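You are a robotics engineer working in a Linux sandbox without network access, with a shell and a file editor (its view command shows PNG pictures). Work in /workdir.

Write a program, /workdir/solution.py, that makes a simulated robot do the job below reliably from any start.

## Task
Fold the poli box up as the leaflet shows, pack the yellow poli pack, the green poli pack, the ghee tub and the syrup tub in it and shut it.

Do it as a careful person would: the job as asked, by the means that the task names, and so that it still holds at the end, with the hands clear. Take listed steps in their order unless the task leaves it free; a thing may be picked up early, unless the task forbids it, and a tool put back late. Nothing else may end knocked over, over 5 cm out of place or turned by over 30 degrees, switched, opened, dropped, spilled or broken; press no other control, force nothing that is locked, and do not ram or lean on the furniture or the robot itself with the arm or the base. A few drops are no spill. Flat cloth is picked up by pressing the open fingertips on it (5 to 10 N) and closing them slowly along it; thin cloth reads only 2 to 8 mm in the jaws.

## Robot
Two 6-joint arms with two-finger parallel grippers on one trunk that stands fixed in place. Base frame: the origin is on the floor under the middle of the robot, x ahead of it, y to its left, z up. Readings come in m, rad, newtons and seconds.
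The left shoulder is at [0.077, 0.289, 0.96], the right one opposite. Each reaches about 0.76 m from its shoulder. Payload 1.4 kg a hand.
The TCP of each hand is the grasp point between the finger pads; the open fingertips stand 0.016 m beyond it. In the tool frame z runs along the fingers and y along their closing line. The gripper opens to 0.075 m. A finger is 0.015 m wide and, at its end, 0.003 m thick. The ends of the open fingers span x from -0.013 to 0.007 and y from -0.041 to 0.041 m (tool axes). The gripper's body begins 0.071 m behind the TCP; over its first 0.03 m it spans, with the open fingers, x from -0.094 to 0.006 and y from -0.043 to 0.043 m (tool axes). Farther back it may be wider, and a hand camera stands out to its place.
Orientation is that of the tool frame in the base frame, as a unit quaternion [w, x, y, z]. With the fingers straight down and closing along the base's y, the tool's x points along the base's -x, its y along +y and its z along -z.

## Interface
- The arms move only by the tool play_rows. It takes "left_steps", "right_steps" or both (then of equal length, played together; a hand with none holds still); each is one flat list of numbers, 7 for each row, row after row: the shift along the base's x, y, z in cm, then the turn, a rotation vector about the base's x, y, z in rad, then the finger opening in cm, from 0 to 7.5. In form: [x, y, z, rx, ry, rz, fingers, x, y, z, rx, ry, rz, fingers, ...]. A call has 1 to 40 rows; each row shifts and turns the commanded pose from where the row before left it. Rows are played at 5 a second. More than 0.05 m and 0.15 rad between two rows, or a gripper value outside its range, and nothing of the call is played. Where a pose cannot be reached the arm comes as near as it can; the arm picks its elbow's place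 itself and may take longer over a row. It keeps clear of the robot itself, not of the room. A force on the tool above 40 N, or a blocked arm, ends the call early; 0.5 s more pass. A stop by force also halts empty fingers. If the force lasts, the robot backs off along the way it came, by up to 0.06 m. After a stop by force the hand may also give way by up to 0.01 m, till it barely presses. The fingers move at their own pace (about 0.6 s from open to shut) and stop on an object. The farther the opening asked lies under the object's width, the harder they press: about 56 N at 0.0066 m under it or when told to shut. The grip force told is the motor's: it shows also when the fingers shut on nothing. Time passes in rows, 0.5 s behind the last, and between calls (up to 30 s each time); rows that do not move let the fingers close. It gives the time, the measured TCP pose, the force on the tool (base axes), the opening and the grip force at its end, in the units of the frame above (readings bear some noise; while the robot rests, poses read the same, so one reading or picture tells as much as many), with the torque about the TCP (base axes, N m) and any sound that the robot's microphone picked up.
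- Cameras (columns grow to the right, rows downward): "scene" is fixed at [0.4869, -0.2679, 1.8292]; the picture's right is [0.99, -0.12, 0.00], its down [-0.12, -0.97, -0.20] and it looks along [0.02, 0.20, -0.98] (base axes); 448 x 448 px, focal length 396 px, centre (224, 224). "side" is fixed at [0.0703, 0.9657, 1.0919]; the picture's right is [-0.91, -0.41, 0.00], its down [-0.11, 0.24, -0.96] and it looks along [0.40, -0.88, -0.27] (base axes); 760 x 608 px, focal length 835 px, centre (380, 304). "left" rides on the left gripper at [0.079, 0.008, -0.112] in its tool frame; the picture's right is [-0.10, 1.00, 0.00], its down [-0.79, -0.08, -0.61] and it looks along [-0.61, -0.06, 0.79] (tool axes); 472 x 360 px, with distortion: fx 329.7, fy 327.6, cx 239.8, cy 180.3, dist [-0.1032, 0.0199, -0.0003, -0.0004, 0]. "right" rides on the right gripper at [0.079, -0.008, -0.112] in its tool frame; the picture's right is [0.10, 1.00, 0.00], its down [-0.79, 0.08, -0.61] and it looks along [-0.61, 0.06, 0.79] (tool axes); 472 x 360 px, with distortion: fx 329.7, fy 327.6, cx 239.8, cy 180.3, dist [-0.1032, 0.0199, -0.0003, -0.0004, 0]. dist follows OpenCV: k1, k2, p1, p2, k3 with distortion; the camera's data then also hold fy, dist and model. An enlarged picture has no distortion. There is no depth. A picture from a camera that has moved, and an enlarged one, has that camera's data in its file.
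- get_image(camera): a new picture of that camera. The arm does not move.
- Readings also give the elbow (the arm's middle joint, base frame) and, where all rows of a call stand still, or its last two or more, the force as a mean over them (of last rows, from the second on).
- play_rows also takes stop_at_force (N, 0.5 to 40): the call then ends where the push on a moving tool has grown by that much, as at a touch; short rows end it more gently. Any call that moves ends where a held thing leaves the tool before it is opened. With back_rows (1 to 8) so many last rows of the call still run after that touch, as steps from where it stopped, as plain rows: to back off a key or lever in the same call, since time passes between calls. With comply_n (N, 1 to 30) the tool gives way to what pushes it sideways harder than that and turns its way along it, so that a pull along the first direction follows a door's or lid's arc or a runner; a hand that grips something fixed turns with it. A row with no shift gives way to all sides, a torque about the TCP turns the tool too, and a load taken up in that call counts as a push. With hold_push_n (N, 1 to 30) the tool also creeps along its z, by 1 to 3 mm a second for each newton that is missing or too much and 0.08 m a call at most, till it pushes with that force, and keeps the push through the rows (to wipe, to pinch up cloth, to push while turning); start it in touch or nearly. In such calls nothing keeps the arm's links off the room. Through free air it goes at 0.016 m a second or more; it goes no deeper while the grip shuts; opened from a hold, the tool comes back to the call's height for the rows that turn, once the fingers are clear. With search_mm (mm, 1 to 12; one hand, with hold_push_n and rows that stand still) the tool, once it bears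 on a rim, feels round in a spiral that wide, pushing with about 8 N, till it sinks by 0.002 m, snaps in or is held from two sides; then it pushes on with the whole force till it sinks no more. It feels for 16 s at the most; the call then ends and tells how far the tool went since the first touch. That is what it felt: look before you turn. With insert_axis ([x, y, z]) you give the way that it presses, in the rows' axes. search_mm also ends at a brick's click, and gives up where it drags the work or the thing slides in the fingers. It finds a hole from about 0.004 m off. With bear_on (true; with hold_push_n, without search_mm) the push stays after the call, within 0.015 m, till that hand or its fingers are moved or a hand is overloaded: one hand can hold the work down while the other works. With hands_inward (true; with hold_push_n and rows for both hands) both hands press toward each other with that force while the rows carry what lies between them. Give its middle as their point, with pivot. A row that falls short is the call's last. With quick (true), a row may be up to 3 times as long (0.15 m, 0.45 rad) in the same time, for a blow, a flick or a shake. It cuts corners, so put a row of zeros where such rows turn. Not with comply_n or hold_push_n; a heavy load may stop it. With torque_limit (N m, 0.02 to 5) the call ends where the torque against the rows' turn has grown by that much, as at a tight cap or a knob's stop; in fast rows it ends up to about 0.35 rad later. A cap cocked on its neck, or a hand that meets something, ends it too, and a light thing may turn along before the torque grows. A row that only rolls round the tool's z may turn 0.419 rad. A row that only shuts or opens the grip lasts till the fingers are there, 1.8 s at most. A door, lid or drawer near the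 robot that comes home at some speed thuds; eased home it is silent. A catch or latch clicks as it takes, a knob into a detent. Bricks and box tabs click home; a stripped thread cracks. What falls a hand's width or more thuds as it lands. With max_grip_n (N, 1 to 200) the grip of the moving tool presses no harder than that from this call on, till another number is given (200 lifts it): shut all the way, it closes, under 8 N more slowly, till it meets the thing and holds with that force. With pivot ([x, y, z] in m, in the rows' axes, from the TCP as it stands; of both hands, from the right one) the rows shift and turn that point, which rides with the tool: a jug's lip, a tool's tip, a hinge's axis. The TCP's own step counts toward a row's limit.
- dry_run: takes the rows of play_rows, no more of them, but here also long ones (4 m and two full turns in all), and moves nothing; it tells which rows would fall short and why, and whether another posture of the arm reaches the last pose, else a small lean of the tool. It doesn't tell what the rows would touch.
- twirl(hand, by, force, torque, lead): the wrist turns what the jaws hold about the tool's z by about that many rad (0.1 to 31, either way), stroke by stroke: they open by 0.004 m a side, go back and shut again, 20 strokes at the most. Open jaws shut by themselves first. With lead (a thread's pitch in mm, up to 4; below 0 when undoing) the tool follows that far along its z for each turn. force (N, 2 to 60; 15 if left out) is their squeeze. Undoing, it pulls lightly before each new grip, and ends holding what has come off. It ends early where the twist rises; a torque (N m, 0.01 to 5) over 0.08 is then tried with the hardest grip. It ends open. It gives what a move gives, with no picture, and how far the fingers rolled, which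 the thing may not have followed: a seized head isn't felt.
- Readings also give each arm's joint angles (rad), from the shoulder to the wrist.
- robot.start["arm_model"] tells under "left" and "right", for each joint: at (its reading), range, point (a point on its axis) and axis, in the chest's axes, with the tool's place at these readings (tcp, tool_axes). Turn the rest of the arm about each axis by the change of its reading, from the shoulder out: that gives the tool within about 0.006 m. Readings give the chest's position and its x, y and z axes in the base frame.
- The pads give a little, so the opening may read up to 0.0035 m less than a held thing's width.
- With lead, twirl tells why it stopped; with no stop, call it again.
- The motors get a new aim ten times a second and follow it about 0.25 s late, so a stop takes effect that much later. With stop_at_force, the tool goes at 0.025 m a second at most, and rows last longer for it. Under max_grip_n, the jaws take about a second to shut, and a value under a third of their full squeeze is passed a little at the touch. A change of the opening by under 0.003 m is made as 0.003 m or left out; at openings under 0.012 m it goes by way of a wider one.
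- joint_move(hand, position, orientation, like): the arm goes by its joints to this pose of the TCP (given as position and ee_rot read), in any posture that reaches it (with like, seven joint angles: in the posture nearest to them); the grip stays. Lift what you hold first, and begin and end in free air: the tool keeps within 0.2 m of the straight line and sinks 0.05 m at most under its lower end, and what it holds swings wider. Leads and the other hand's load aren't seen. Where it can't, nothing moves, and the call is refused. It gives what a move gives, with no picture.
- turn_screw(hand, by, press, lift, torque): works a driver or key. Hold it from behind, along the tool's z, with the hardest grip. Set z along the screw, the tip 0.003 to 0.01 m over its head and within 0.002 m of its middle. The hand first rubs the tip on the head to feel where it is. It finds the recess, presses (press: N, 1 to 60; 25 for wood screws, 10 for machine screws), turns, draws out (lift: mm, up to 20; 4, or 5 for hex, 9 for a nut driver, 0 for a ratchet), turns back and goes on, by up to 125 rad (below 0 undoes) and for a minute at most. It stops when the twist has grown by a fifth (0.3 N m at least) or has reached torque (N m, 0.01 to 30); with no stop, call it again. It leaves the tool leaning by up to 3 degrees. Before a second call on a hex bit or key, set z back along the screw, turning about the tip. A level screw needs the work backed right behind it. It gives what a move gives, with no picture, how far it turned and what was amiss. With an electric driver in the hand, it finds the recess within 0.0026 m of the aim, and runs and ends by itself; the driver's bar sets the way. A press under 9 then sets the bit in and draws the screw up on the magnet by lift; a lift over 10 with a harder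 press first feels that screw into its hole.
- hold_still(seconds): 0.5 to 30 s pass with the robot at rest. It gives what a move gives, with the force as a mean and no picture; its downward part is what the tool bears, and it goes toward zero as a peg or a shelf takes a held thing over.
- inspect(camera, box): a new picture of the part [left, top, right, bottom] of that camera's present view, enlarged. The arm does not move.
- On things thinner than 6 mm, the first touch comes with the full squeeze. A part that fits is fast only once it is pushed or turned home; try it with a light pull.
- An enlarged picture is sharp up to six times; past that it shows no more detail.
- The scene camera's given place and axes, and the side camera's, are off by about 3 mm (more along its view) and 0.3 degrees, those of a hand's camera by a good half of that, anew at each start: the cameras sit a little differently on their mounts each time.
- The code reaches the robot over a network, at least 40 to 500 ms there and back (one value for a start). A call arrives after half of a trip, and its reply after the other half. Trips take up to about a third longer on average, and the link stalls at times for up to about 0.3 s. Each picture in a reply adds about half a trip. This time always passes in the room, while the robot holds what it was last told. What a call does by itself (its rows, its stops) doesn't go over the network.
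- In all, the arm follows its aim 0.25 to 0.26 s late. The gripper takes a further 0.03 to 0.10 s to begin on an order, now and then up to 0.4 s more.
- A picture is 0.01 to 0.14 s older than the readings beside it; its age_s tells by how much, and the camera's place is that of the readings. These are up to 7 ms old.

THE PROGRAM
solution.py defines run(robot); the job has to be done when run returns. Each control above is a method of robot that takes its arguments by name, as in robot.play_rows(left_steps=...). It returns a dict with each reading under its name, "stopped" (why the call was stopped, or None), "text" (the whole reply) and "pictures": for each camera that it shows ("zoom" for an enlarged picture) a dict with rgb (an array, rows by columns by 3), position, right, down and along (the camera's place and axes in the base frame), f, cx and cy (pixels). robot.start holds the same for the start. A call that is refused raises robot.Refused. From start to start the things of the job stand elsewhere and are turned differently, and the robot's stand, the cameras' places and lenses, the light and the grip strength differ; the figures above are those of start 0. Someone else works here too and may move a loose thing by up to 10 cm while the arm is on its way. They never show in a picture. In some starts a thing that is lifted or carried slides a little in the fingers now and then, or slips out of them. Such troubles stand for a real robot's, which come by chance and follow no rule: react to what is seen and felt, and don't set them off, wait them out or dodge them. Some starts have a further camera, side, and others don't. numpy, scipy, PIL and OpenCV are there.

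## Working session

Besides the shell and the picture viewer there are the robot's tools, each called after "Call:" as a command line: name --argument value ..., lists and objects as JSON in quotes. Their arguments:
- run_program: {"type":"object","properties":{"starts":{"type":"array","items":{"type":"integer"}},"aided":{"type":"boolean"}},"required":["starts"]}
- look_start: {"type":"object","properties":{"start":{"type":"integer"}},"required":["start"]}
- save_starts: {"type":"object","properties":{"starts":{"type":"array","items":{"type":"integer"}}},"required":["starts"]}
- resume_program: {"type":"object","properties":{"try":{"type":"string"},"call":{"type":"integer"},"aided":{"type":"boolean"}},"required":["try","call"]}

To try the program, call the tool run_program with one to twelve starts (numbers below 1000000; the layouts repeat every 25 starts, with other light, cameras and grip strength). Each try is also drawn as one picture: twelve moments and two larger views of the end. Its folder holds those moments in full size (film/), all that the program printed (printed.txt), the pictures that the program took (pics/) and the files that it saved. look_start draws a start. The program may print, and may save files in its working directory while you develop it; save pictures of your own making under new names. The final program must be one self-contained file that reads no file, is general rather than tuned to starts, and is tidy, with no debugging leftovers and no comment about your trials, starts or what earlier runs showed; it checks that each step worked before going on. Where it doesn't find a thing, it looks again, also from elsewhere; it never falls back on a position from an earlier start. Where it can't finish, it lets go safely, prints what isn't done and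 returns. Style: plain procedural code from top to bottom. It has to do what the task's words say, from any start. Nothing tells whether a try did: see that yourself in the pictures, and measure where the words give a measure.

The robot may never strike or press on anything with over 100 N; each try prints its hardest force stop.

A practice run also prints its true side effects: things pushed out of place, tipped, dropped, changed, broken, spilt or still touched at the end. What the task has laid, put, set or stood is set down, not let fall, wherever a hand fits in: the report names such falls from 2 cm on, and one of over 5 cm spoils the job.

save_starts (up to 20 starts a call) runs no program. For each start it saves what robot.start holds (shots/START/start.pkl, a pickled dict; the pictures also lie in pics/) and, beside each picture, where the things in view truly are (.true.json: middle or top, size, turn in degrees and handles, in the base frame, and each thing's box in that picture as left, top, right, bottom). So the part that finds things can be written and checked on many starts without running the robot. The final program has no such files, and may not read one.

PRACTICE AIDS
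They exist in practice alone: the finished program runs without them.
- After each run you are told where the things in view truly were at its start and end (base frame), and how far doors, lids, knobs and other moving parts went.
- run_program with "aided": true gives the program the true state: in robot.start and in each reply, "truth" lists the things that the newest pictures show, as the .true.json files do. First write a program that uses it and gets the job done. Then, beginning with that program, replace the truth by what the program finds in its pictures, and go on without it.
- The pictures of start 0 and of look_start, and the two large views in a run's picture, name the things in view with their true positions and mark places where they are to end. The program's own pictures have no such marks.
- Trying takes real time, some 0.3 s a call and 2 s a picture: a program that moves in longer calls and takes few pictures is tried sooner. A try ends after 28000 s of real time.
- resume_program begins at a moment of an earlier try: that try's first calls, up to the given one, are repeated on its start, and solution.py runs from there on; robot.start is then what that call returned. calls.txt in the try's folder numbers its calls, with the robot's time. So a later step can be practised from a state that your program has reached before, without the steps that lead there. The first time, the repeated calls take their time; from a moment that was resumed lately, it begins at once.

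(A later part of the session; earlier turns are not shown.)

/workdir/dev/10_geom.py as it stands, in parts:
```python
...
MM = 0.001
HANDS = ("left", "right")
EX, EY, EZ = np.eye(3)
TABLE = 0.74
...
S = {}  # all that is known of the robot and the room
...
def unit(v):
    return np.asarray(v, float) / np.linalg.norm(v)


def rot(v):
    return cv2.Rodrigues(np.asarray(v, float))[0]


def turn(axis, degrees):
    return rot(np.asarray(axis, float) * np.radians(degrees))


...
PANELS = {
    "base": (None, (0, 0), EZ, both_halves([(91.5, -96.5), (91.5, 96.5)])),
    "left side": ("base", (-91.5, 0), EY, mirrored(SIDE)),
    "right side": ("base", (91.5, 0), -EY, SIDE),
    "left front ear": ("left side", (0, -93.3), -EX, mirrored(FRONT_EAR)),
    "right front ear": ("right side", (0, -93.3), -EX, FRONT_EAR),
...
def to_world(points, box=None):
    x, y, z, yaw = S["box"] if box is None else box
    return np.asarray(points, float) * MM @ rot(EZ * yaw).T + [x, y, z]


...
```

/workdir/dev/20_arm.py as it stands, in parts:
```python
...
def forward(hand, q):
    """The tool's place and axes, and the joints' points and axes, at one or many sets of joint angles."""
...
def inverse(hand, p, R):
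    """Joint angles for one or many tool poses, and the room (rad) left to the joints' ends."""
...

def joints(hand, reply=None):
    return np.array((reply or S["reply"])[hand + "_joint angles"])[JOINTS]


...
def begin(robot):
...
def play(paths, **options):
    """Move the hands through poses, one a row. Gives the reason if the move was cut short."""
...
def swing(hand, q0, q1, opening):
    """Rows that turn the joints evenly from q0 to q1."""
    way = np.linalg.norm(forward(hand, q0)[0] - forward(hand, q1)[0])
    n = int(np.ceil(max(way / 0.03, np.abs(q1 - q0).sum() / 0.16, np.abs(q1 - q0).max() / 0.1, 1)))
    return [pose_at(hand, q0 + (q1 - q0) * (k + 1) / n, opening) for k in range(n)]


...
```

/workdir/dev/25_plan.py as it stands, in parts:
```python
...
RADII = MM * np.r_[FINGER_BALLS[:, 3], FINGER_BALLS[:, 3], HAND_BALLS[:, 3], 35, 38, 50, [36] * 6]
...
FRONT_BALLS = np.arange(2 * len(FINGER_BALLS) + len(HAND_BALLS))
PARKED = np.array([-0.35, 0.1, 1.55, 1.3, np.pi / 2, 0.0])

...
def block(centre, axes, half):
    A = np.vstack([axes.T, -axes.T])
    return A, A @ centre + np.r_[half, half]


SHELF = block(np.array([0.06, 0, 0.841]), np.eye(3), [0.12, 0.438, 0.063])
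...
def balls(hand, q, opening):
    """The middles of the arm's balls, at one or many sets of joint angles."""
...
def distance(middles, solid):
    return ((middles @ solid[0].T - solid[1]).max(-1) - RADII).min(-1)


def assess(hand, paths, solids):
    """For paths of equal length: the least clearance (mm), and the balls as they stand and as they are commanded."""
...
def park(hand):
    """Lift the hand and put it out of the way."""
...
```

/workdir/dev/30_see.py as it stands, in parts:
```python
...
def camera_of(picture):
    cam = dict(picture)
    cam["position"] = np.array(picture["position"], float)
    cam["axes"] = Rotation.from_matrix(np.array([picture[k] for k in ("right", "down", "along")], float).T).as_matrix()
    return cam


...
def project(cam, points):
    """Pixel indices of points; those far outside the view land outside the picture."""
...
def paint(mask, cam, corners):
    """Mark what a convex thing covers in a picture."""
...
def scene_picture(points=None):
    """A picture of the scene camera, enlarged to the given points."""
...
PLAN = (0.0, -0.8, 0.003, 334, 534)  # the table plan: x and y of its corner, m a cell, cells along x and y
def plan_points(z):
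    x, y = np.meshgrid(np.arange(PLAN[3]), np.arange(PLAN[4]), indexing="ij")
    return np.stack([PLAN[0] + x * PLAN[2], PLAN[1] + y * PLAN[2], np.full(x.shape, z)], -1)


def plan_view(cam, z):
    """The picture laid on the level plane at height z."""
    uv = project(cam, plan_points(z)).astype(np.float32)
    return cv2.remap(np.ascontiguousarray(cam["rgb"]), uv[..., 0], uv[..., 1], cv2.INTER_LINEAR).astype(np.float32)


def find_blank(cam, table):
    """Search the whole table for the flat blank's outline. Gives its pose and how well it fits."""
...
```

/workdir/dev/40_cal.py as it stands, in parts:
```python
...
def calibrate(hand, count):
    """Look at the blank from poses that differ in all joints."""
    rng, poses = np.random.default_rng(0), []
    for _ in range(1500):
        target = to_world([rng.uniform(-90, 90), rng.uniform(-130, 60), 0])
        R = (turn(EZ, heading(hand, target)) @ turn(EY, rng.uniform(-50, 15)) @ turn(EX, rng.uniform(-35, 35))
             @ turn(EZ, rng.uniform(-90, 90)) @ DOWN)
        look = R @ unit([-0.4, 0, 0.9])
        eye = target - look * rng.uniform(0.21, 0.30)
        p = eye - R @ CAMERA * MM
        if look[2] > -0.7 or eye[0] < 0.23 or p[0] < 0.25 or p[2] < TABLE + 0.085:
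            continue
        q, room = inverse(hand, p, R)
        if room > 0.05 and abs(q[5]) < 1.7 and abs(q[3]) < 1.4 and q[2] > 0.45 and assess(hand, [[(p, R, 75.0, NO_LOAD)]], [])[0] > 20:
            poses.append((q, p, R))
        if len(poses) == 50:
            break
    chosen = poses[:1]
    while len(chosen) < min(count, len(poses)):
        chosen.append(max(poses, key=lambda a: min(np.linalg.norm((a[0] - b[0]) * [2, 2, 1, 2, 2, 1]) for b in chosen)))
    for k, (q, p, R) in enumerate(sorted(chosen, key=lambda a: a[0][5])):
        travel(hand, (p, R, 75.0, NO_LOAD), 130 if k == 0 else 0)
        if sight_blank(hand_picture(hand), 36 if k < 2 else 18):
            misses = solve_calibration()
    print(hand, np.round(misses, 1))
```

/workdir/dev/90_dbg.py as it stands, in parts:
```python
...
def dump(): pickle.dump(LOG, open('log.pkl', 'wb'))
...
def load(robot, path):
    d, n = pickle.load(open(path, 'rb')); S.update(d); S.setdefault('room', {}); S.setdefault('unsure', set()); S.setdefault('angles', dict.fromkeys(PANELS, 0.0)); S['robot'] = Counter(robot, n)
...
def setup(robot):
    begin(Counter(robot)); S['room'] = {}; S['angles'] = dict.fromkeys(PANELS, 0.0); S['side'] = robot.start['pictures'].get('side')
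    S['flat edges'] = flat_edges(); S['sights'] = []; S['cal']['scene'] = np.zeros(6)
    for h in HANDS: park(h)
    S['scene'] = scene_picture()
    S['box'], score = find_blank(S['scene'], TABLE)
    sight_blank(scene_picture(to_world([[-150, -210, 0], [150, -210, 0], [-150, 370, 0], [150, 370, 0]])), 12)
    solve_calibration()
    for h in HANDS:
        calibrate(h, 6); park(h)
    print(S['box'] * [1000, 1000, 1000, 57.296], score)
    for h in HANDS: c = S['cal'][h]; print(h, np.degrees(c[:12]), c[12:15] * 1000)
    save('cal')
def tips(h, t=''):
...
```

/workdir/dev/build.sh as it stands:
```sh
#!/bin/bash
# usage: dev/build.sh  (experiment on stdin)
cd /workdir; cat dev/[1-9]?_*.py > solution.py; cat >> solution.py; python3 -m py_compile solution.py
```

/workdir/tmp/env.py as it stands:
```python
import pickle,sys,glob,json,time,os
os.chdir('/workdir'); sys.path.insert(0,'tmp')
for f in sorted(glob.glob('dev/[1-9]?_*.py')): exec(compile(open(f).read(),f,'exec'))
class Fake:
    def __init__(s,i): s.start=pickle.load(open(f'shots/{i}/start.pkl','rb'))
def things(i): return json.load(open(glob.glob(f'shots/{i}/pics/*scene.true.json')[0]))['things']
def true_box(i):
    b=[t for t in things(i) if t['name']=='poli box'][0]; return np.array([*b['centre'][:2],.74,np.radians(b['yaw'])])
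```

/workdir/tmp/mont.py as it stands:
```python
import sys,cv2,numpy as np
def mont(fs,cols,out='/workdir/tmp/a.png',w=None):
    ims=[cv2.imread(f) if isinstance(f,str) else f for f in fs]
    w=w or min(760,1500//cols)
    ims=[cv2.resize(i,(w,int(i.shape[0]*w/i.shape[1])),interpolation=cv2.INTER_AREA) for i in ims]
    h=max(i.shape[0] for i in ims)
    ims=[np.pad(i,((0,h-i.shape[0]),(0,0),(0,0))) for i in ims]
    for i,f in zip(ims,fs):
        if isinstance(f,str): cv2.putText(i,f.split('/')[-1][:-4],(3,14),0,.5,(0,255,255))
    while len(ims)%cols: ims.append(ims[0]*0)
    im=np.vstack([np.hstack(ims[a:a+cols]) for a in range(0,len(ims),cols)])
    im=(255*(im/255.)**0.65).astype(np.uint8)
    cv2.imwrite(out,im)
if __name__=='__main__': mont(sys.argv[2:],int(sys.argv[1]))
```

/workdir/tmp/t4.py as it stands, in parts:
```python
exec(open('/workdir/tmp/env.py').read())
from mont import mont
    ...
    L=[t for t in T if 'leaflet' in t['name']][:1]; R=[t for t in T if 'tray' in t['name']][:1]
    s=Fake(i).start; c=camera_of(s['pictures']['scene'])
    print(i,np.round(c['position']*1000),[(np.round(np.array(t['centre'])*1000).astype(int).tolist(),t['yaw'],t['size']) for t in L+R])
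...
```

View /workdir/tmp/a.png

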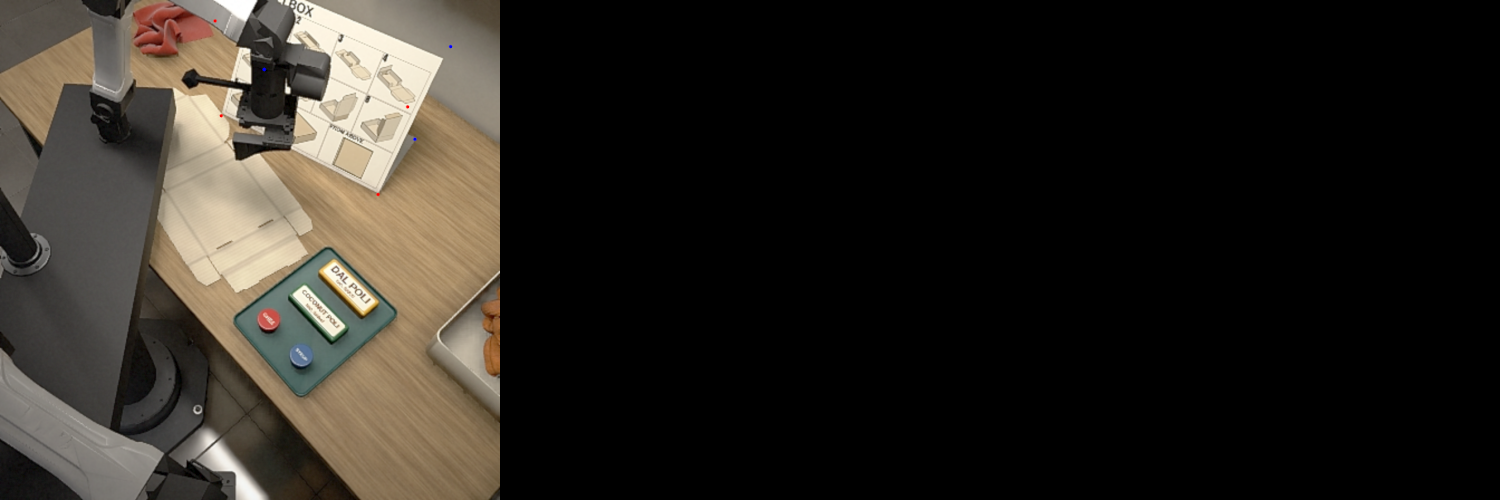

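```bash
cd /workdir; cat > dev/42_room.py <<'E'


# ---------------------------------------------------------------- the room

LEAFLET = np.array([0.21, 0.185, 0.258])  # half its width, and how far back and up its sheet slopes


def robot_mask(cam, reply):
    """What the robot covers in a picture of the scene camera."""
    mask = np.zeros(cam["rgb"].shape[:2], np.uint8)
    paint(mask, cam, np.array([(x, y, z) for x in (-0.06, 0.18) for y in (-0.44, 0.44) for z in (0.779, 0.9)]))
    for hand in HANDS:
        middles, points = balls(hand, joints(hand, reply), reply[hand + "_finger_gap"] / MM)
        upper_arm = np.linspace(points[1] - 0.05 * EZ, points[2], 9)
        for middle, radius in zip([*middles, *upper_arm], [*RADII, *[0.05] * 9]):
            size = (radius + 0.012) * cam["f"] / ((middle - cam["position"]) @ cam["axes"][:, 2])
            cv2.circle(mask, project(cam, middle).round().astype(int).tolist(), int(size) + 1, 1, -1)
    return mask > 0


def cells(points):
    """Indices of points in the table plan."""
    index = np.round((np.asarray(points)[..., :2] - PLAN[:2]) / PLAN[2]).astype(int)
    return tuple(np.moveaxis(np.clip(index, 0, np.array(PLAN[3:]) - 1), -1, 0))


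def fill(outlines):
    """The cells of the table plan within polygons."""
    mask = np.zeros(PLAN[3:], np.uint8)
    for outline in outlines:
        cv2.fillPoly(mask, [np.round((np.asarray(outline)[:, :2] - PLAN[:2]) / PLAN[2]).astype(np.int32)[:, ::-1].copy()], 1)
    return mask > 0


def largest(mask):
    labels = ndimage.label(mask)[0]
    return mask & (labels == np.argmax(np.r_[0, np.bincount(labels.ravel())[1:]]))


def rectangle(mask):
    """The middle, the axes and the half sizes of the least rectangle about cells of the plan."""
    middle, size, degrees = cv2.minAreaRect((np.argwhere(mask) * PLAN[2] + PLAN[:2]).astype(np.float32))
    return np.array([*middle, TABLE]), turn(EZ, degrees), np.array(size) / 2


def find_leaflet(cams, blank):
    """The middle of the foot of the leaflet's sheet and the way it faces, or None."""
    u, v = (g.ravel() for g in np.meshgrid(np.linspace(-0.95, 0.95, 9), [0.03, 0.2, 0.45, 0.7, 0.95]))
    inner = np.c_[u, v, v] * LEAFLET
    v = np.linspace(0.05, 0.9, 4)
    outer = np.vstack([np.c_[np.linspace(-1, 1, 12), np.full(12, -0.1), np.zeros(12)], np.c_[0 * v + 1.06, v, v], np.c_[0 * v - 1.06, v, v]]) * LEAFLET
    maps = []
    for cam in cams:
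        rgb = cam["rgb"].astype(np.float32) / S["paper"]
        white = (rgb[..., 2] > 0.9 * rgb[..., 0]) & (rgb.min(2) > 0.55)
        white = ndimage.gaussian_filter(ndimage.binary_closing(white, iterations=2) * 2.0 - 1, 1.2)
        own = np.zeros(white.shape, np.uint8)
        cv2.fillConvexPoly(own, cv2.convexHull(project(cam, plan_points(TABLE)[blank]).astype(np.int32)), 1)
        maps.append(np.where(cam["hidden"], 0, np.where(own, -1, white)))
    white = np.pad(np.sum(maps, 0) / np.maximum(np.sum(np.array(maps) != 0, 0), 1), 1)

    def score(poses):
        c, s = np.cos(poses[:, 2:]), np.sin(poses[:, 2:])
        total = 0
        for sign, P in ((1, inner), (-1.5, outer)):
            world = np.stack([poses[:, :1] + c * P[:, 0] - s * P[:, 1], poses[:, 1:2] + s * P[:, 0] + c * P[:, 1], TABLE + P[:, 2] + 0 * c], -1)
            px = np.clip(project(cams[0], world).round().astype(int) + 1, 0, len(white) - 1)
            total = total + sign * white[px[..., 1], px[..., 0]].sum(1)
        return total

    poses = np.mgrid[0.25:1.0:0.02, -0.5:0.8:0.02, -2.2:0.3:0.08].reshape(3, -1).T
    for step in (0.005, 0.002, 0.002):
        poses = poses[score(poses).argmax()] + np.mgrid[-3:4, -3:4, -3:4].reshape(3, -1).T * step * np.array([1, 1, 4])
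    scores = score(poses)
    return poses[scores.argmax()] if scores.max() > 30 else None


def read_room(cams):
    """From pictures of the flat blank on its table: where the table is, and what stands on it."""
    blank = fill([to_world(np.c_[panel[3], np.zeros(len(panel[3]))]) for panel in PANELS.values()])
    views = np.array([plan_view(cam, TABLE) for cam in cams])
    seen = np.array([plan_view(dict(cam, rgb=~cam["hidden"] * np.float32(1)), TABLE) > 0.99 for cam in cams])
    view = ndimage.gaussian_filter(np.where(seen[-1, ..., None], views[-1], views[0]), (1, 1, 0)) + 4
    seen = seen.any(0)
    S["paper"] = np.median(view[blank & seen], 0)
    tint = np.log(view[..., ::2] / view[..., 1:2])
    ring = ndimage.binary_dilation(blank, iterations=12) & ~ndimage.binary_dilation(blank, iterations=3) & seen
    wood = np.median(tint[ring & (tint[..., 0] - tint[..., 1] > np.log(S["paper"][0] / S["paper"][2]) + 0.12)], 0)
    table = seen & (np.abs(tint - wood) < [0.11, 0.13]).all(-1) & (view[..., 1] > 0.22 * S["paper"][1])
    table = largest(ndimage.binary_opening(table | ndimage.binary_dilation(blank, iterations=2), iterations=2))
    top = fill([cv2.convexHull((np.argwhere(table) * PLAN[2] + PLAN[:2]).astype(np.float32))[:, 0]])
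    teal = seen & top & (tint[..., 0] - np.log(S["paper"][0] / S["paper"][1]) < -0.3)
    S["tray"] = rectangle(largest(ndimage.binary_opening(ndimage.binary_closing(teal, iterations=2), iterations=2)))
    middle, axes, half = S["tray"]
    S["room"] = {"tray": block(middle, axes, [*half, 0.04])}
    feet = [middle + np.array([(1, 1), (1, -1), (-1, -1), (-1, 1)]) * half @ axes[:, :2].T]
    leaflet = find_leaflet(cams, blank)
    if leaflet is not None:
        foot, M = np.array([*leaflet[:2], TABLE]), rot(EZ * leaflet[2])
        A, b = block(foot + M @ (LEAFLET * [0, 0.5, 0.5]), M, LEAFLET * [1, 0.55, 0.53])
        face = M @ unit([0, -LEAFLET[2], LEAFLET[1]])
        S["room"]["leaflet"] = np.vstack([A, face]), np.r_[b, face @ foot + 0.005]
        feet.append(foot + np.array([(1, 0, 0), (1, 1, 0), (-1, 1, 0), (-1, 0, 0)]) * LEAFLET @ M.T)
    things = ndimage.binary_opening(top & seen & ~table & (np.abs(tint - wood) > 0.2).any(-1), iterations=5)
    trunk = np.linalg.norm(plan_points(0), axis=-1) < 0.11
    S["free"] = ndimage.distance_transform_edt(~(fill(feet) | things | trunk)) * PLAN[2] / MM
    S["top"] = ndimage.distance_transform_edt(top) * PLAN[2] / MM
    return table, things, feet
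E
cat > tmp/t5.py <<'E'
exec(open('/workdir/tmp/env.py').read())
from mont import mont
ims=[]; rooms={}
for i in range(25):
    f=Fake(i); begin(f); S['box']=true_box(i); c=camera_of(f.start['pictures']['scene']); c['hidden']=robot_mask(c,f.start)
    t=time.time(); table,things_,feet=read_room([c]); rooms[i]={k:S[k] for k in ('room','free','top','tray','box','feet')}
    if i in(0,14): print(time.time()-t, feet[1].mean(0))
    v=plan_view(c,TABLE).astype(np.uint8)[:,:,::-1].copy()
    for m,col in ((table,(0,255,0)),(S['top']>0,(255,0,0)),(S['free']==0,(0,0,255))):
        cs,_=cv2.findContours(m.astype(np.uint8),cv2.RETR_LIST,cv2.CHAIN_APPROX_NONE); cv2.drawContours(v,cs,-1,col,2)
    v=v[::-1,::-1].copy(); cv2.putText(v,f"{i} {len(feet)}",(5,30),0,1,(0,255,255),2); ims.append(v)
mont(ims,5,w=300); pickle.dump(rooms,open('tmp/rooms.pkl','wb'))
E
python3 tmp/t5.py
```

```text
0.8184757232666016 [0.6 0.3 0.7]
0.5147333145141602 [0.5 0.5 0.7]
```

View /workdir/tmp/a.png

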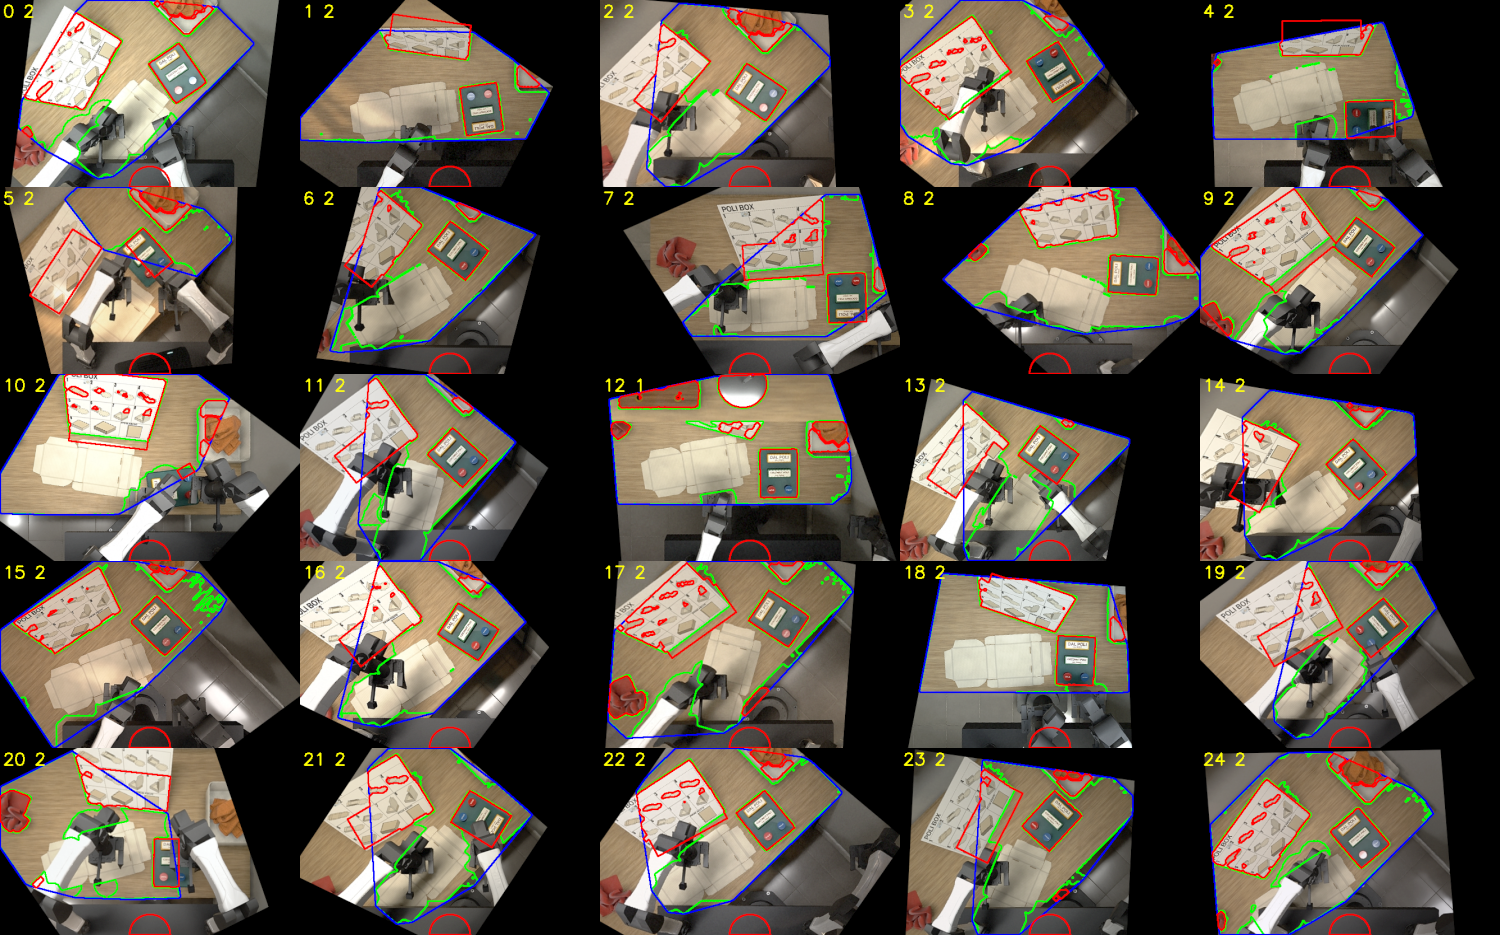

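```bash
cd /workdir; python3 - <<'E'
s=open('dev/42_room.py').read()
a=s.index('    u, v = (g.ravel()'); b=s.index('    maps = []')
s=s[:a]+'''    def rim(out):
        u, v = np.linspace(-0.95, 0.95, 14), np.linspace(0.05, 0.7, 6)
        sides = [np.c_[0 * v + sign * (1 + out), v, v] for sign in (-1, 1)]
        return np.vstack([np.c_[u, 0 * u - out, 0 * u + max(0, -out)], *sides]) * LEAFLET

    u, v = (g.ravel() for g in np.meshgrid(np.linspace(-0.8, 0.8, 6), [0.2, 0.45, 0.7]))
    inner, outer = np.vstack([rim(-0.025), rim(-0.06), np.c_[u, v, v] * LEAFLET]), np.vstack([rim(0.03), rim(0.12)])
'''+s[b:]
s=s.replace("for sign, P in ((1, inner), (-1.5, outer)):","for sign, P in ((1, inner), (-1, outer)):")
s=s.replace("table = largest(ndimage.binary_opening(table | ndimage.binary_dilation(blank, iterations=2), iterations=2))",
"table = ndimage.binary_opening(table | ndimage.binary_dilation(blank, iterations=2), iterations=2)\n    labels = ndimage.label(table)[0]\n    table &= np.bincount(labels.ravel())[labels] > 2500")
open('dev/42_room.py','w').write(s)
s=open('dev/20_arm.py').read()
s=s.replace("def joints(hand, reply=None):","def joints(hand, reply=None):")
open('dev/20_arm.py','w').write(s)
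E
python3 tmp/t5.py; cat > tmp/t6.py <<'E'
exec(open('/workdir/tmp/env.py').read())
rooms=pickle.load(open('tmp/rooms.pkl','rb'))
np.set_printoptions(precision=2)
P=np.array([-0.8,-0.25,1.45,1.3,np.pi/2,0])
for i in range(25):
    f=Fake(i); begin(f); S.update(rooms[i]); out=[]
    for h in HANDS:
        q0=joints(h); q1=np.r_[q0[0],P[1:]]
        path=swing(h,q0,q1,75)+swing(h,q1,P,75)
        m=balls(h,np.array([inverse(h,*a[:2])[0] for a in path]),[75]*len(path))[0]
        out.append([round(distance(m,s).min()*1000) for s in (SHELF,S['room'].get('leaflet',SHELF))]+[round(assess(h,[path],[])[0][0])])
        if i==0: print(forward(h,P)[0],forward(h,P)[1][:,2],S['ranges'][h].T, forward(h,PARKED)[0])
    print(i,out,end='; ')
E
python3 tmp/t6.py
```

```text
1.2047710418701172 [0.6 0.3 0.7]
0.6490724086761475 [0.5 0.4 0.7]
[0.25 0.49 1.14] [ 0.42  0.43 -0.8 ] [[-2.58 -1.54  0.03 -1.54  0.03 -2.06]
 [ 3.02  2.06  3.05  1.54  3.11  2.06]] [0.34 0.4  1.02]
[ 0.25 -0.49  1.14] [ 0.42 -0.43 -0.8 ] [[-2.58 -1.54  0.03 -1.54  0.03 -2.06]
 [ 3.02  2.06  3.05  1.54  3.11  2.06]] [ 0.34 -0.4   1.02]
0 [[122, 185, 51], [110, 546, 17]]; 1 [[120, 403, 51], [91, 416, 31]]; 2 [[134, 261, 51], [107, 701, 35]]; 3 [[134, 276, 51], [104, 595, 51]]; 4 [[142, 386, 51], [120, 399, 51]]; 5 [[117, 227, 19], [92, 514, 27]]; 6 [[157, 250, 51], [96, 743, 32]]; 7 [[81, 309, 41], [108, 462, 12]]; 8 [[79, 406, 42], [121, 546, 51]]; 9 [[107, 315, 17], [129, 652, 51]]; 10 [[109, 439, 11], [113, 367, 22]]; 11 [[115, 318, 18], [93, 654, 37]]; 12 [[150, 150, 51], [80, 80, 51]]; 13 [[115, 241, 11], [79, 471, 43]]; 14 [[139, 195, 51], [95, 751, 35]]; 15 [[110, 386, 47], [109, 554, 12]]; 16 [[107, 341, 44], [93, 646, 37]]; 17 [[122, 350, 51], [119, 696, 51]]; 18 [[89, 402, 30], [117, 295, 37]]; 19 [[123, 319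, 51], [106, 469, 43]]; 20 [[120, 411, 25], [118, 399, 10]]; 21 [[122, 316, 51], [148, 417, 51]]; 22 [[149, 273, 45], [133, 583, 51]]; 23 [[112, 191, 18], [146, 726, 51]]; 24 [[115, 205, 51], [139, 687, 51]]; 
```

```bash
cd /workdir; python3 - <<'E'
s=open('dev/25_plan.py').read()
s=s.replace("PARKED = np.array([-0.35, 0.1, 1.55, 1.3, np.pi / 2, 0.0])","PARKED = np.array([-0.8, -0.25, 1.45, 1.3, np.pi / 2, 0.0])")
s+='''

def retract():
    """Draw both hands up from wherever they are, and turn them aside."""
    paths = {}
    for hand in HANDS:
        high = np.r_[joints(hand)[0], PARKED[1:]]
        paths[hand] = swing(hand, joints(hand), high, 75.0) + swing(hand, high, PARKED, 75.0)
    if play(paths):
        for hand in HANDS:
            park(hand)
'''
open('dev/25_plan.py','w').write(s)
s=open('dev/90_dbg.py').read()
s=s.replace("""    for h in HANDS: park(h)
    S['scene'] = scene_picture()
    S['box'], score = find_blank(S['scene'], TABLE)
""","""    first = camera_of(robot.start['pictures']['scene']); first['hidden'] = robot_mask(first, robot.start)
    retract()
    S['scene'] = scene_picture(); S['scene']['hidden'] = robot_mask(S['scene'], S['reply'])
    S['box'], score = find_blank(S['scene'], TABLE); S['first'] = first
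    read_room([first, S['scene']])
    S['traypic'] = scene_picture(S['tray'][0] + np.array([(1, 1, 0), (1, -1, 0), (-1, 1, 0), (-1, -1, 0)]) * 0.15)
""").replace("""    for h in HANDS: c = S['cal'][h]; print(h, np.degrees(c[:12]), c[12:15] * 1000)
""","")
open('dev/90_dbg.py','w').write(s)
s=open('dev/40_cal.py').read()
s=s.replace("    print(hand, np.round(misses, 1))\n","    print(hand, np.round(misses[-count:]))\n")
open('dev/40_cal.py','w').write(s)
E
cat > /tmp/e.py <<'E'
def run(robot):
    setup(robot)
E
dev/build.sh < /tmp/e.py
```

```text
(no output)
```

Call:
run_program --starts '[0,1,2,3,4,5,6,7,8,9,10,11]'

```text
start 0: the program ran to its end; ended at 109 s after 30 calls; force stops 0; side effects: none; picture: runs/053_start0/film.png
truly, at the start (base frame, m): poli box middle [0.373, 0.09, 0.741], turned 49.0 degrees; poli pack middle [0.678, -0.099, 0.757], turned -55.0 degrees; poli box inside top [0.372, 0.091, 0.743], turned 49.0 degrees; poli pack middle [0.612, -0.145, 0.757], turned -55.0 degrees; ghee tub middle [0.516, -0.156, 0.759], turned -55.0 degrees; syrup tub middle [0.568, -0.23, 0.759], turned -55.0 degrees; poli box back wall middle [0.282, 0.17, 0.741], turned to -0.0 degrees (shut 90.0, open 0.0); poli box left side middle [0.297, 0.003, 0.741], turned to 0.0 degrees (shut 90.0, open 0.0); poli box left back ear middle [0.207, 0.082, 0.741], turned to 0.0 degrees (shut 90.0, open 0.0); poli box right side middle [0.449, 0.178, 0.741], turned to 0.0 degrees (shut 90.0, open 0.0); poli box right back ear middle [0.358, 0.256, 0.741], turned to 0.0 degrees (shut 90.0, open 0.0); poli box front wall middle [0.464, 0.011, 0.741], turned to -0.0 degrees (shut 90.0, open 0.0); poli box left front ear middle [0.39, -0.077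, 0.741], turned to -0.0 degrees (shut 90.0, open 0.0); poli box lid middle [0.195, 0.245, 0.741], turned to 0.0 degrees (shut 90.0, open 0.0); poli box wall top middle [0.485, -0.007, 0.741], turned to -0.0 degrees (shut 90.0, open 0.0); poli box left lid wing middle [0.123, 0.168, 0.741], turned to 0.0 degrees (shut 90.0, open 0.0)
truly, at the end (base frame, m): poli box middle [0.373, 0.09, 0.741], turned 49.0 degrees; poli pack middle [0.678, -0.099, 0.757], turned -55.0 degrees; poli box inside top [0.372, 0.091, 0.743], turned 49.0 degrees; poli pack middle [0.612, -0.145, 0.757], turned -55.0 degrees; ghee tub middle [0.516, -0.156, 0.759], turned -55.0 degrees; syrup tub middle [0.568, -0.23, 0.759], turned -55.0 degrees; red napkin middle [0.187, 0.652, 0.755], its own corners [[0.184, 0.608, 0.741], [0.102, 0.61, 0.747], [0.122, 0.673, 0.743], [0.32, 0.649, 0.741]], 33% lying open; poli box right lid wing middle [0.262, 0.327, 0.741], turned to 0.0 degrees (shut 90.0, open 0.0)
truly, parts that move: poli box back wall turns from 90 (shut) to 0 (open) degrees: -0 at the start, -0 to -0 on the way, -0 at the end; poli box left side turns from 90 (shut) to 0 (open) degrees: 0 at the start, 0 to 0 on the way, 0 at the end; poli box left back ear turns from 90 (shut) to 0 (open) degrees: 0 at the start, 0 to 0 on the way, 0 at the end; poli box right side turns from 90 (shut) to 0 (open) degrees: 0 at the start, 0 to 0 on the way, 0 at the end; poli box right back ear turns from 90 (shut) to 0 (open) degrees: 0 at the start, 0 to 0 on the way, 0 at the end; poli box front wall turns from 90 (shut) to 0 (open) degrees: -0 at the start, -0 to -0 on the way, -0 at the end; poli box left front ear turns from 90 (shut) to 0 (open) degrees: -0 at the start, -0 to -0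 on the way, -0 at the end; poli box lid turns from 90 (shut) to 0 (open) degrees: 0 at the start, 0 to 0 on the way, 0 at the end
left [2. 3. 2. 2. 2. 1.]
right [24.  1.  2.  2.  3.  2.]
[369.9  88.6 740.   48.4] 0.63720906
SAVED cal call 30

start 1: the program ran to its end; ended at 96 s after 30 calls; force stops 0; side effects: none; picture: runs/053_start1/film.png
truly, at the start (base frame, m): poli box middle [0.407, 0.157, 0.741], turned 7.0 degrees; poli pack middle [0.328, -0.183, 0.757], turned 98.0 degrees; poli box inside top [0.407, 0.159, 0.743], turned 7.0 degrees; poli pack middle [0.407, -0.172, 0.757], turned 98.0 degrees; ghee tub middle [0.498, -0.205, 0.759], turned 98.0 degrees; syrup tub middle [0.485, -0.116, 0.759], turned 98.0 degrees; poli box left side middle [0.292, 0.143, 0.741], turned to 0.0 degrees (shut 90.0, open 0.0); poli box left front ear middle [0.308, 0.021, 0.741], turned to -0.0 degrees (shut 90.0, open 0.0); poli box front wall middle [0.422, 0.038, 0.741], turned to -0.0 degrees (shut 90.0, open 0.0); poli box wall top middle [0.426, 0.01, 0.741], turned to -0.0 degrees (shut 90.0, open 0.0); poli box left back ear middle [0.277, 0.262, 0.741], turned to 0.0 degrees (shut 90.0, open 0.0); poli box inner wall middle [0.429, -0.016, 0.741], turned to 0.0 degrees (shut 90.0, open 0.0); poli box back wall middle [0.392, 0.277, 0.741], turned to -0.0 degrees (shut 90.0, open 0.0); poli box right side middle [0.522, 0.172, 0.741], turned to 0.0 degrees (shut 90.0, open 0.0); poli box right front ear middle [0.537, 0.05, 0.741], turned to -0.0 degrees (shut 90.0, open 0.0); poli box right back ear middle [0.506, 0.291, 0.741], turned to 0.0 degrees (shut 90.0, open 0.0)
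truly, at the end (base frame, m): poli box middle [0.407, 0.157, 0.741], turned 7.0 degrees; poli pack middle [0.328, -0.183, 0.757], turned 98.0 degrees; poli box inside top [0.407, 0.159, 0.743], turned 7.0 degrees; poli pack middle [0.407, -0.172, 0.757], turned 98.0 degrees; ghee tub middle [0.498, -0.205, 0.759], turned 98.0 degrees; syrup tub middle [0.485, -0.116, 0.759], turned 98.0 degrees; poli box lid flap middle [0.363, 0.502, 0.741], turned to 0.0 degrees (shut 90.0, open 0.0); poli box left lid wing middle [0.272, 0.382, 0.741], turned to 0.0 degrees (shut 90.0, open 0.0); poli box lid middle [0.377, 0.392, 0.741], turned to 0.0 degrees (shut 90.0, open 0.0)
truly, parts that move: poli box left side turns from 90 (shut) to 0 (open) degrees: 0 at the start, 0 to 0 on the way, 0 at the end; poli box left front ear turns from 90 (shut) to 0 (open) degrees: -0 at the start, -0 to -0 on the way, -0 at the end; poli box front wall turns from 90 (shut) to 0 (open) degrees: -0 at the start, -0 to -0 on the way, -0 at the end; poli box wall top turns from 90 (shut) to 0 (open) degrees: -0 at the start, -0 to -0 on the way, -0 at the end; poli box left back ear turns from 90 (shut) to 0 (open) degrees: 0 at the start, 0 to 0 on the way, 0 at the end; poli box inner wall turns from 90 (shut) to 0 (open) degrees: 0 at the start, 0 to 0 on the way, 0 at the end; poli box back wall turns from 90 (shut) to 0 (open) degrees: -0 at the start, -0 to -0 on the way, -0 at the end; poli box right side turns from 90 (shut) to 0 (open) degrees: 0 at the start, 0 to 0 on the way, 0 at the end
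left [3. 2. 5. 3. 1. 3.]
right [5. 3. 2. 2. 2. 2.]
[402.3 158.6 737.8   7.7] 0.80639505
SAVED cal call 30

start 2: the program ran to its end; ended at 99 s after 30 calls; force stops 0; side effects: none; picture: runs/053_start2/film.png
truly, at the start (base frame, m): poli box middle [0.31, 0.237, 0.741], turned 46.0 degrees; poli pack middle [0.545, 0.028, 0.757], turned -34.0 degrees; poli box inside top [0.309, 0.238, 0.743], turned 46.0 degrees; poli pack middle [0.5, -0.038, 0.757], turned -34.0 degrees; ghee tub middle [0.415, -0.083, 0.759], turned -34.0 degrees; syrup tub middle [0.49, -0.134, 0.759], turned -34.0 degrees; poli box front wall middle [0.398, 0.153, 0.741], turned to -0.0 degrees (shut 90.0, open 0.0); poli box right side middle [0.391, 0.321, 0.741], turned to 0.0 degrees (shut 90.0, open 0.0); poli box left side middle [0.23, 0.154, 0.741], turned to 0.0 degrees (shut 90.0, open 0.0); poli box back wall middle [0.223, 0.321, 0.741], turned to -0.0 degrees (shut 90.0, open 0.0); poli box wall top middle [0.417, 0.134, 0.741], turned to -0.0 degrees (shut 90.0, open 0.0); poli box right front ear middle [0.479, 0.236, 0.741], turned to -0.0 degrees (shut 90.0, open 0.0); poli box left front ear middle [0.319, 0.069, 0.741], turned to -0.0 degrees (shut 90.0, open 0.0); poli box inner wall middle [0.437, 0.116, 0.741], turned to 0.0 degrees (shut 90.0, open 0.0); poli box right back ear middle [0.304, 0.404, 0.741], turned to 0.0 degrees (shut 90.0, open 0.0); poli box left back ear middle [0.144, 0.237, 0.741], turned to 0.0 degrees (shut 90.0, open 0.0)
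truly, at the end (base frame, m): poli box middle [0.31, 0.237, 0.741], turned 46.0 degrees; poli pack middle [0.545, 0.028, 0.757], turned -34.0 degrees; poli box inside top [0.309, 0.238, 0.743], turned 46.0 degrees; poli pack middle [0.5, -0.038, 0.757], turned -34.0 degrees; ghee tub middle [0.415, -0.083, 0.759], turned -34.0 degrees; syrup tub middle [0.49, -0.134, 0.759], turned -34.0 degrees; poli box right lid wing middle [0.211, 0.479, 0.741], turned to 0.0 degrees (shut 90.0, open 0.0); poli box right back ear middle [0.304, 0.404, 0.741], turned to 0.0 degrees (shut 90.0, open 0.0); poli box lid middle [0.14, 0.401, 0.741], turned to 0.0 degrees (shut 90.0, open 0.0); poli box back wall middle [0.223, 0.321, 0.741], turned to -0.0 degrees (shut 90.0, open 0.0); poli box lid flap middle [0.06, 0.477, 0.741], turned to 0.0 degrees (shut 90.0, open 0.0)
truly, parts that move: poli box front wall turns from 90 (shut) to 0 (open) degrees: -0 at the start, -0 to -0 on the way, -0 at the end; poli box right side turns from 90 (shut) to 0 (open) degrees: 0 at the start, 0 to 0 on the way, 0 at the end; poli box left side turns from 90 (shut) to 0 (open) degrees: 0 at the start, 0 to 0 on the way, 0 at the end; poli box back wall turns from 90 (shut) to 0 (open) degrees: -0 at the start, -0 to -0 on the way, -0 at the end; poli box wall top turns from 90 (shut) to 0 (open) degrees: -0 at the start, -0 to -0 on the way, -0 at the end; poli box right front ear turns from 90 (shut) to 0 (open) degrees: -0 at the start, -0 to -0 on the way, -0 at the end; poli box left front ear turns from 90 (shut) to 0 (open) degrees: -0 at the start, -0 to -0 on the way, -0 at the end; poli box inner wall turns from 90 (shut) to 0 (open) degrees: 0 at the start, 0 to 0 on the way, 0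 at the end
left [2. 2. 3. 2. 1. 2.]
right [3. 3. 3. 2. 3. 2.]
[306.  237.7 738.   47. ] 0.6676976
SAVED cal call 30

start 3: the program ran to its end; ended at 96 s after 30 calls; force stops 0; side effects: none; picture: runs/053_start3/film.png
truly, at the start (base frame, m): poli box middle [0.401, 0.271, 0.741], turned 36.0 degrees; poli pack middle [0.54, -0.074, 0.757], turned 122.0 degrees; poli box inside top [0.4, 0.273, 0.743], turned 36.0 degrees; poli pack middle [0.607, -0.032, 0.757], turned 122.0 degrees; ghee tub middle [0.703, -0.024, 0.759], turned 122.0 degrees; syrup tub middle [0.655, 0.052, 0.759], turned 122.0 degrees; poli box left side middle [0.308, 0.203, 0.741], turned to 0.0 degrees (shut 90.0, open 0.0); poli box left back ear middle [0.237, 0.3, 0.741], turned to 0.0 degrees (shut 90.0, open 0.0); poli box left front ear middle [0.38, 0.104, 0.741], turned to -0.0 degrees (shut 90.0, open 0.0); poli box back wall middle [0.329, 0.368, 0.741], turned to -0.0 degrees (shut 90.0, open 0.0); poli box front wall middle [0.472, 0.174, 0.741], turned to -0.0 degrees (shut 90.0, open 0.0); poli box wall top middle [0.489, 0.152, 0.741], turned to -0.0 degrees (shut 90.0, open 0.0); poli box inner wall middle [0.505, 0.13, 0.741], turned to 0.0 degrees (shut 90.0, open 0.0); poli box right side middle [0.494, 0.34, 0.741], turned to 0.0 degrees (shut 90.0, open 0.0); poli box left lid wing middle [0.174, 0.401, 0.741], turned to 0.0 degrees (shut 90.0, open 0.0); poli box right back ear middle [0.423, 0.436, 0.741], turned to 0.0 degrees (shut 90.0, open 0.0)
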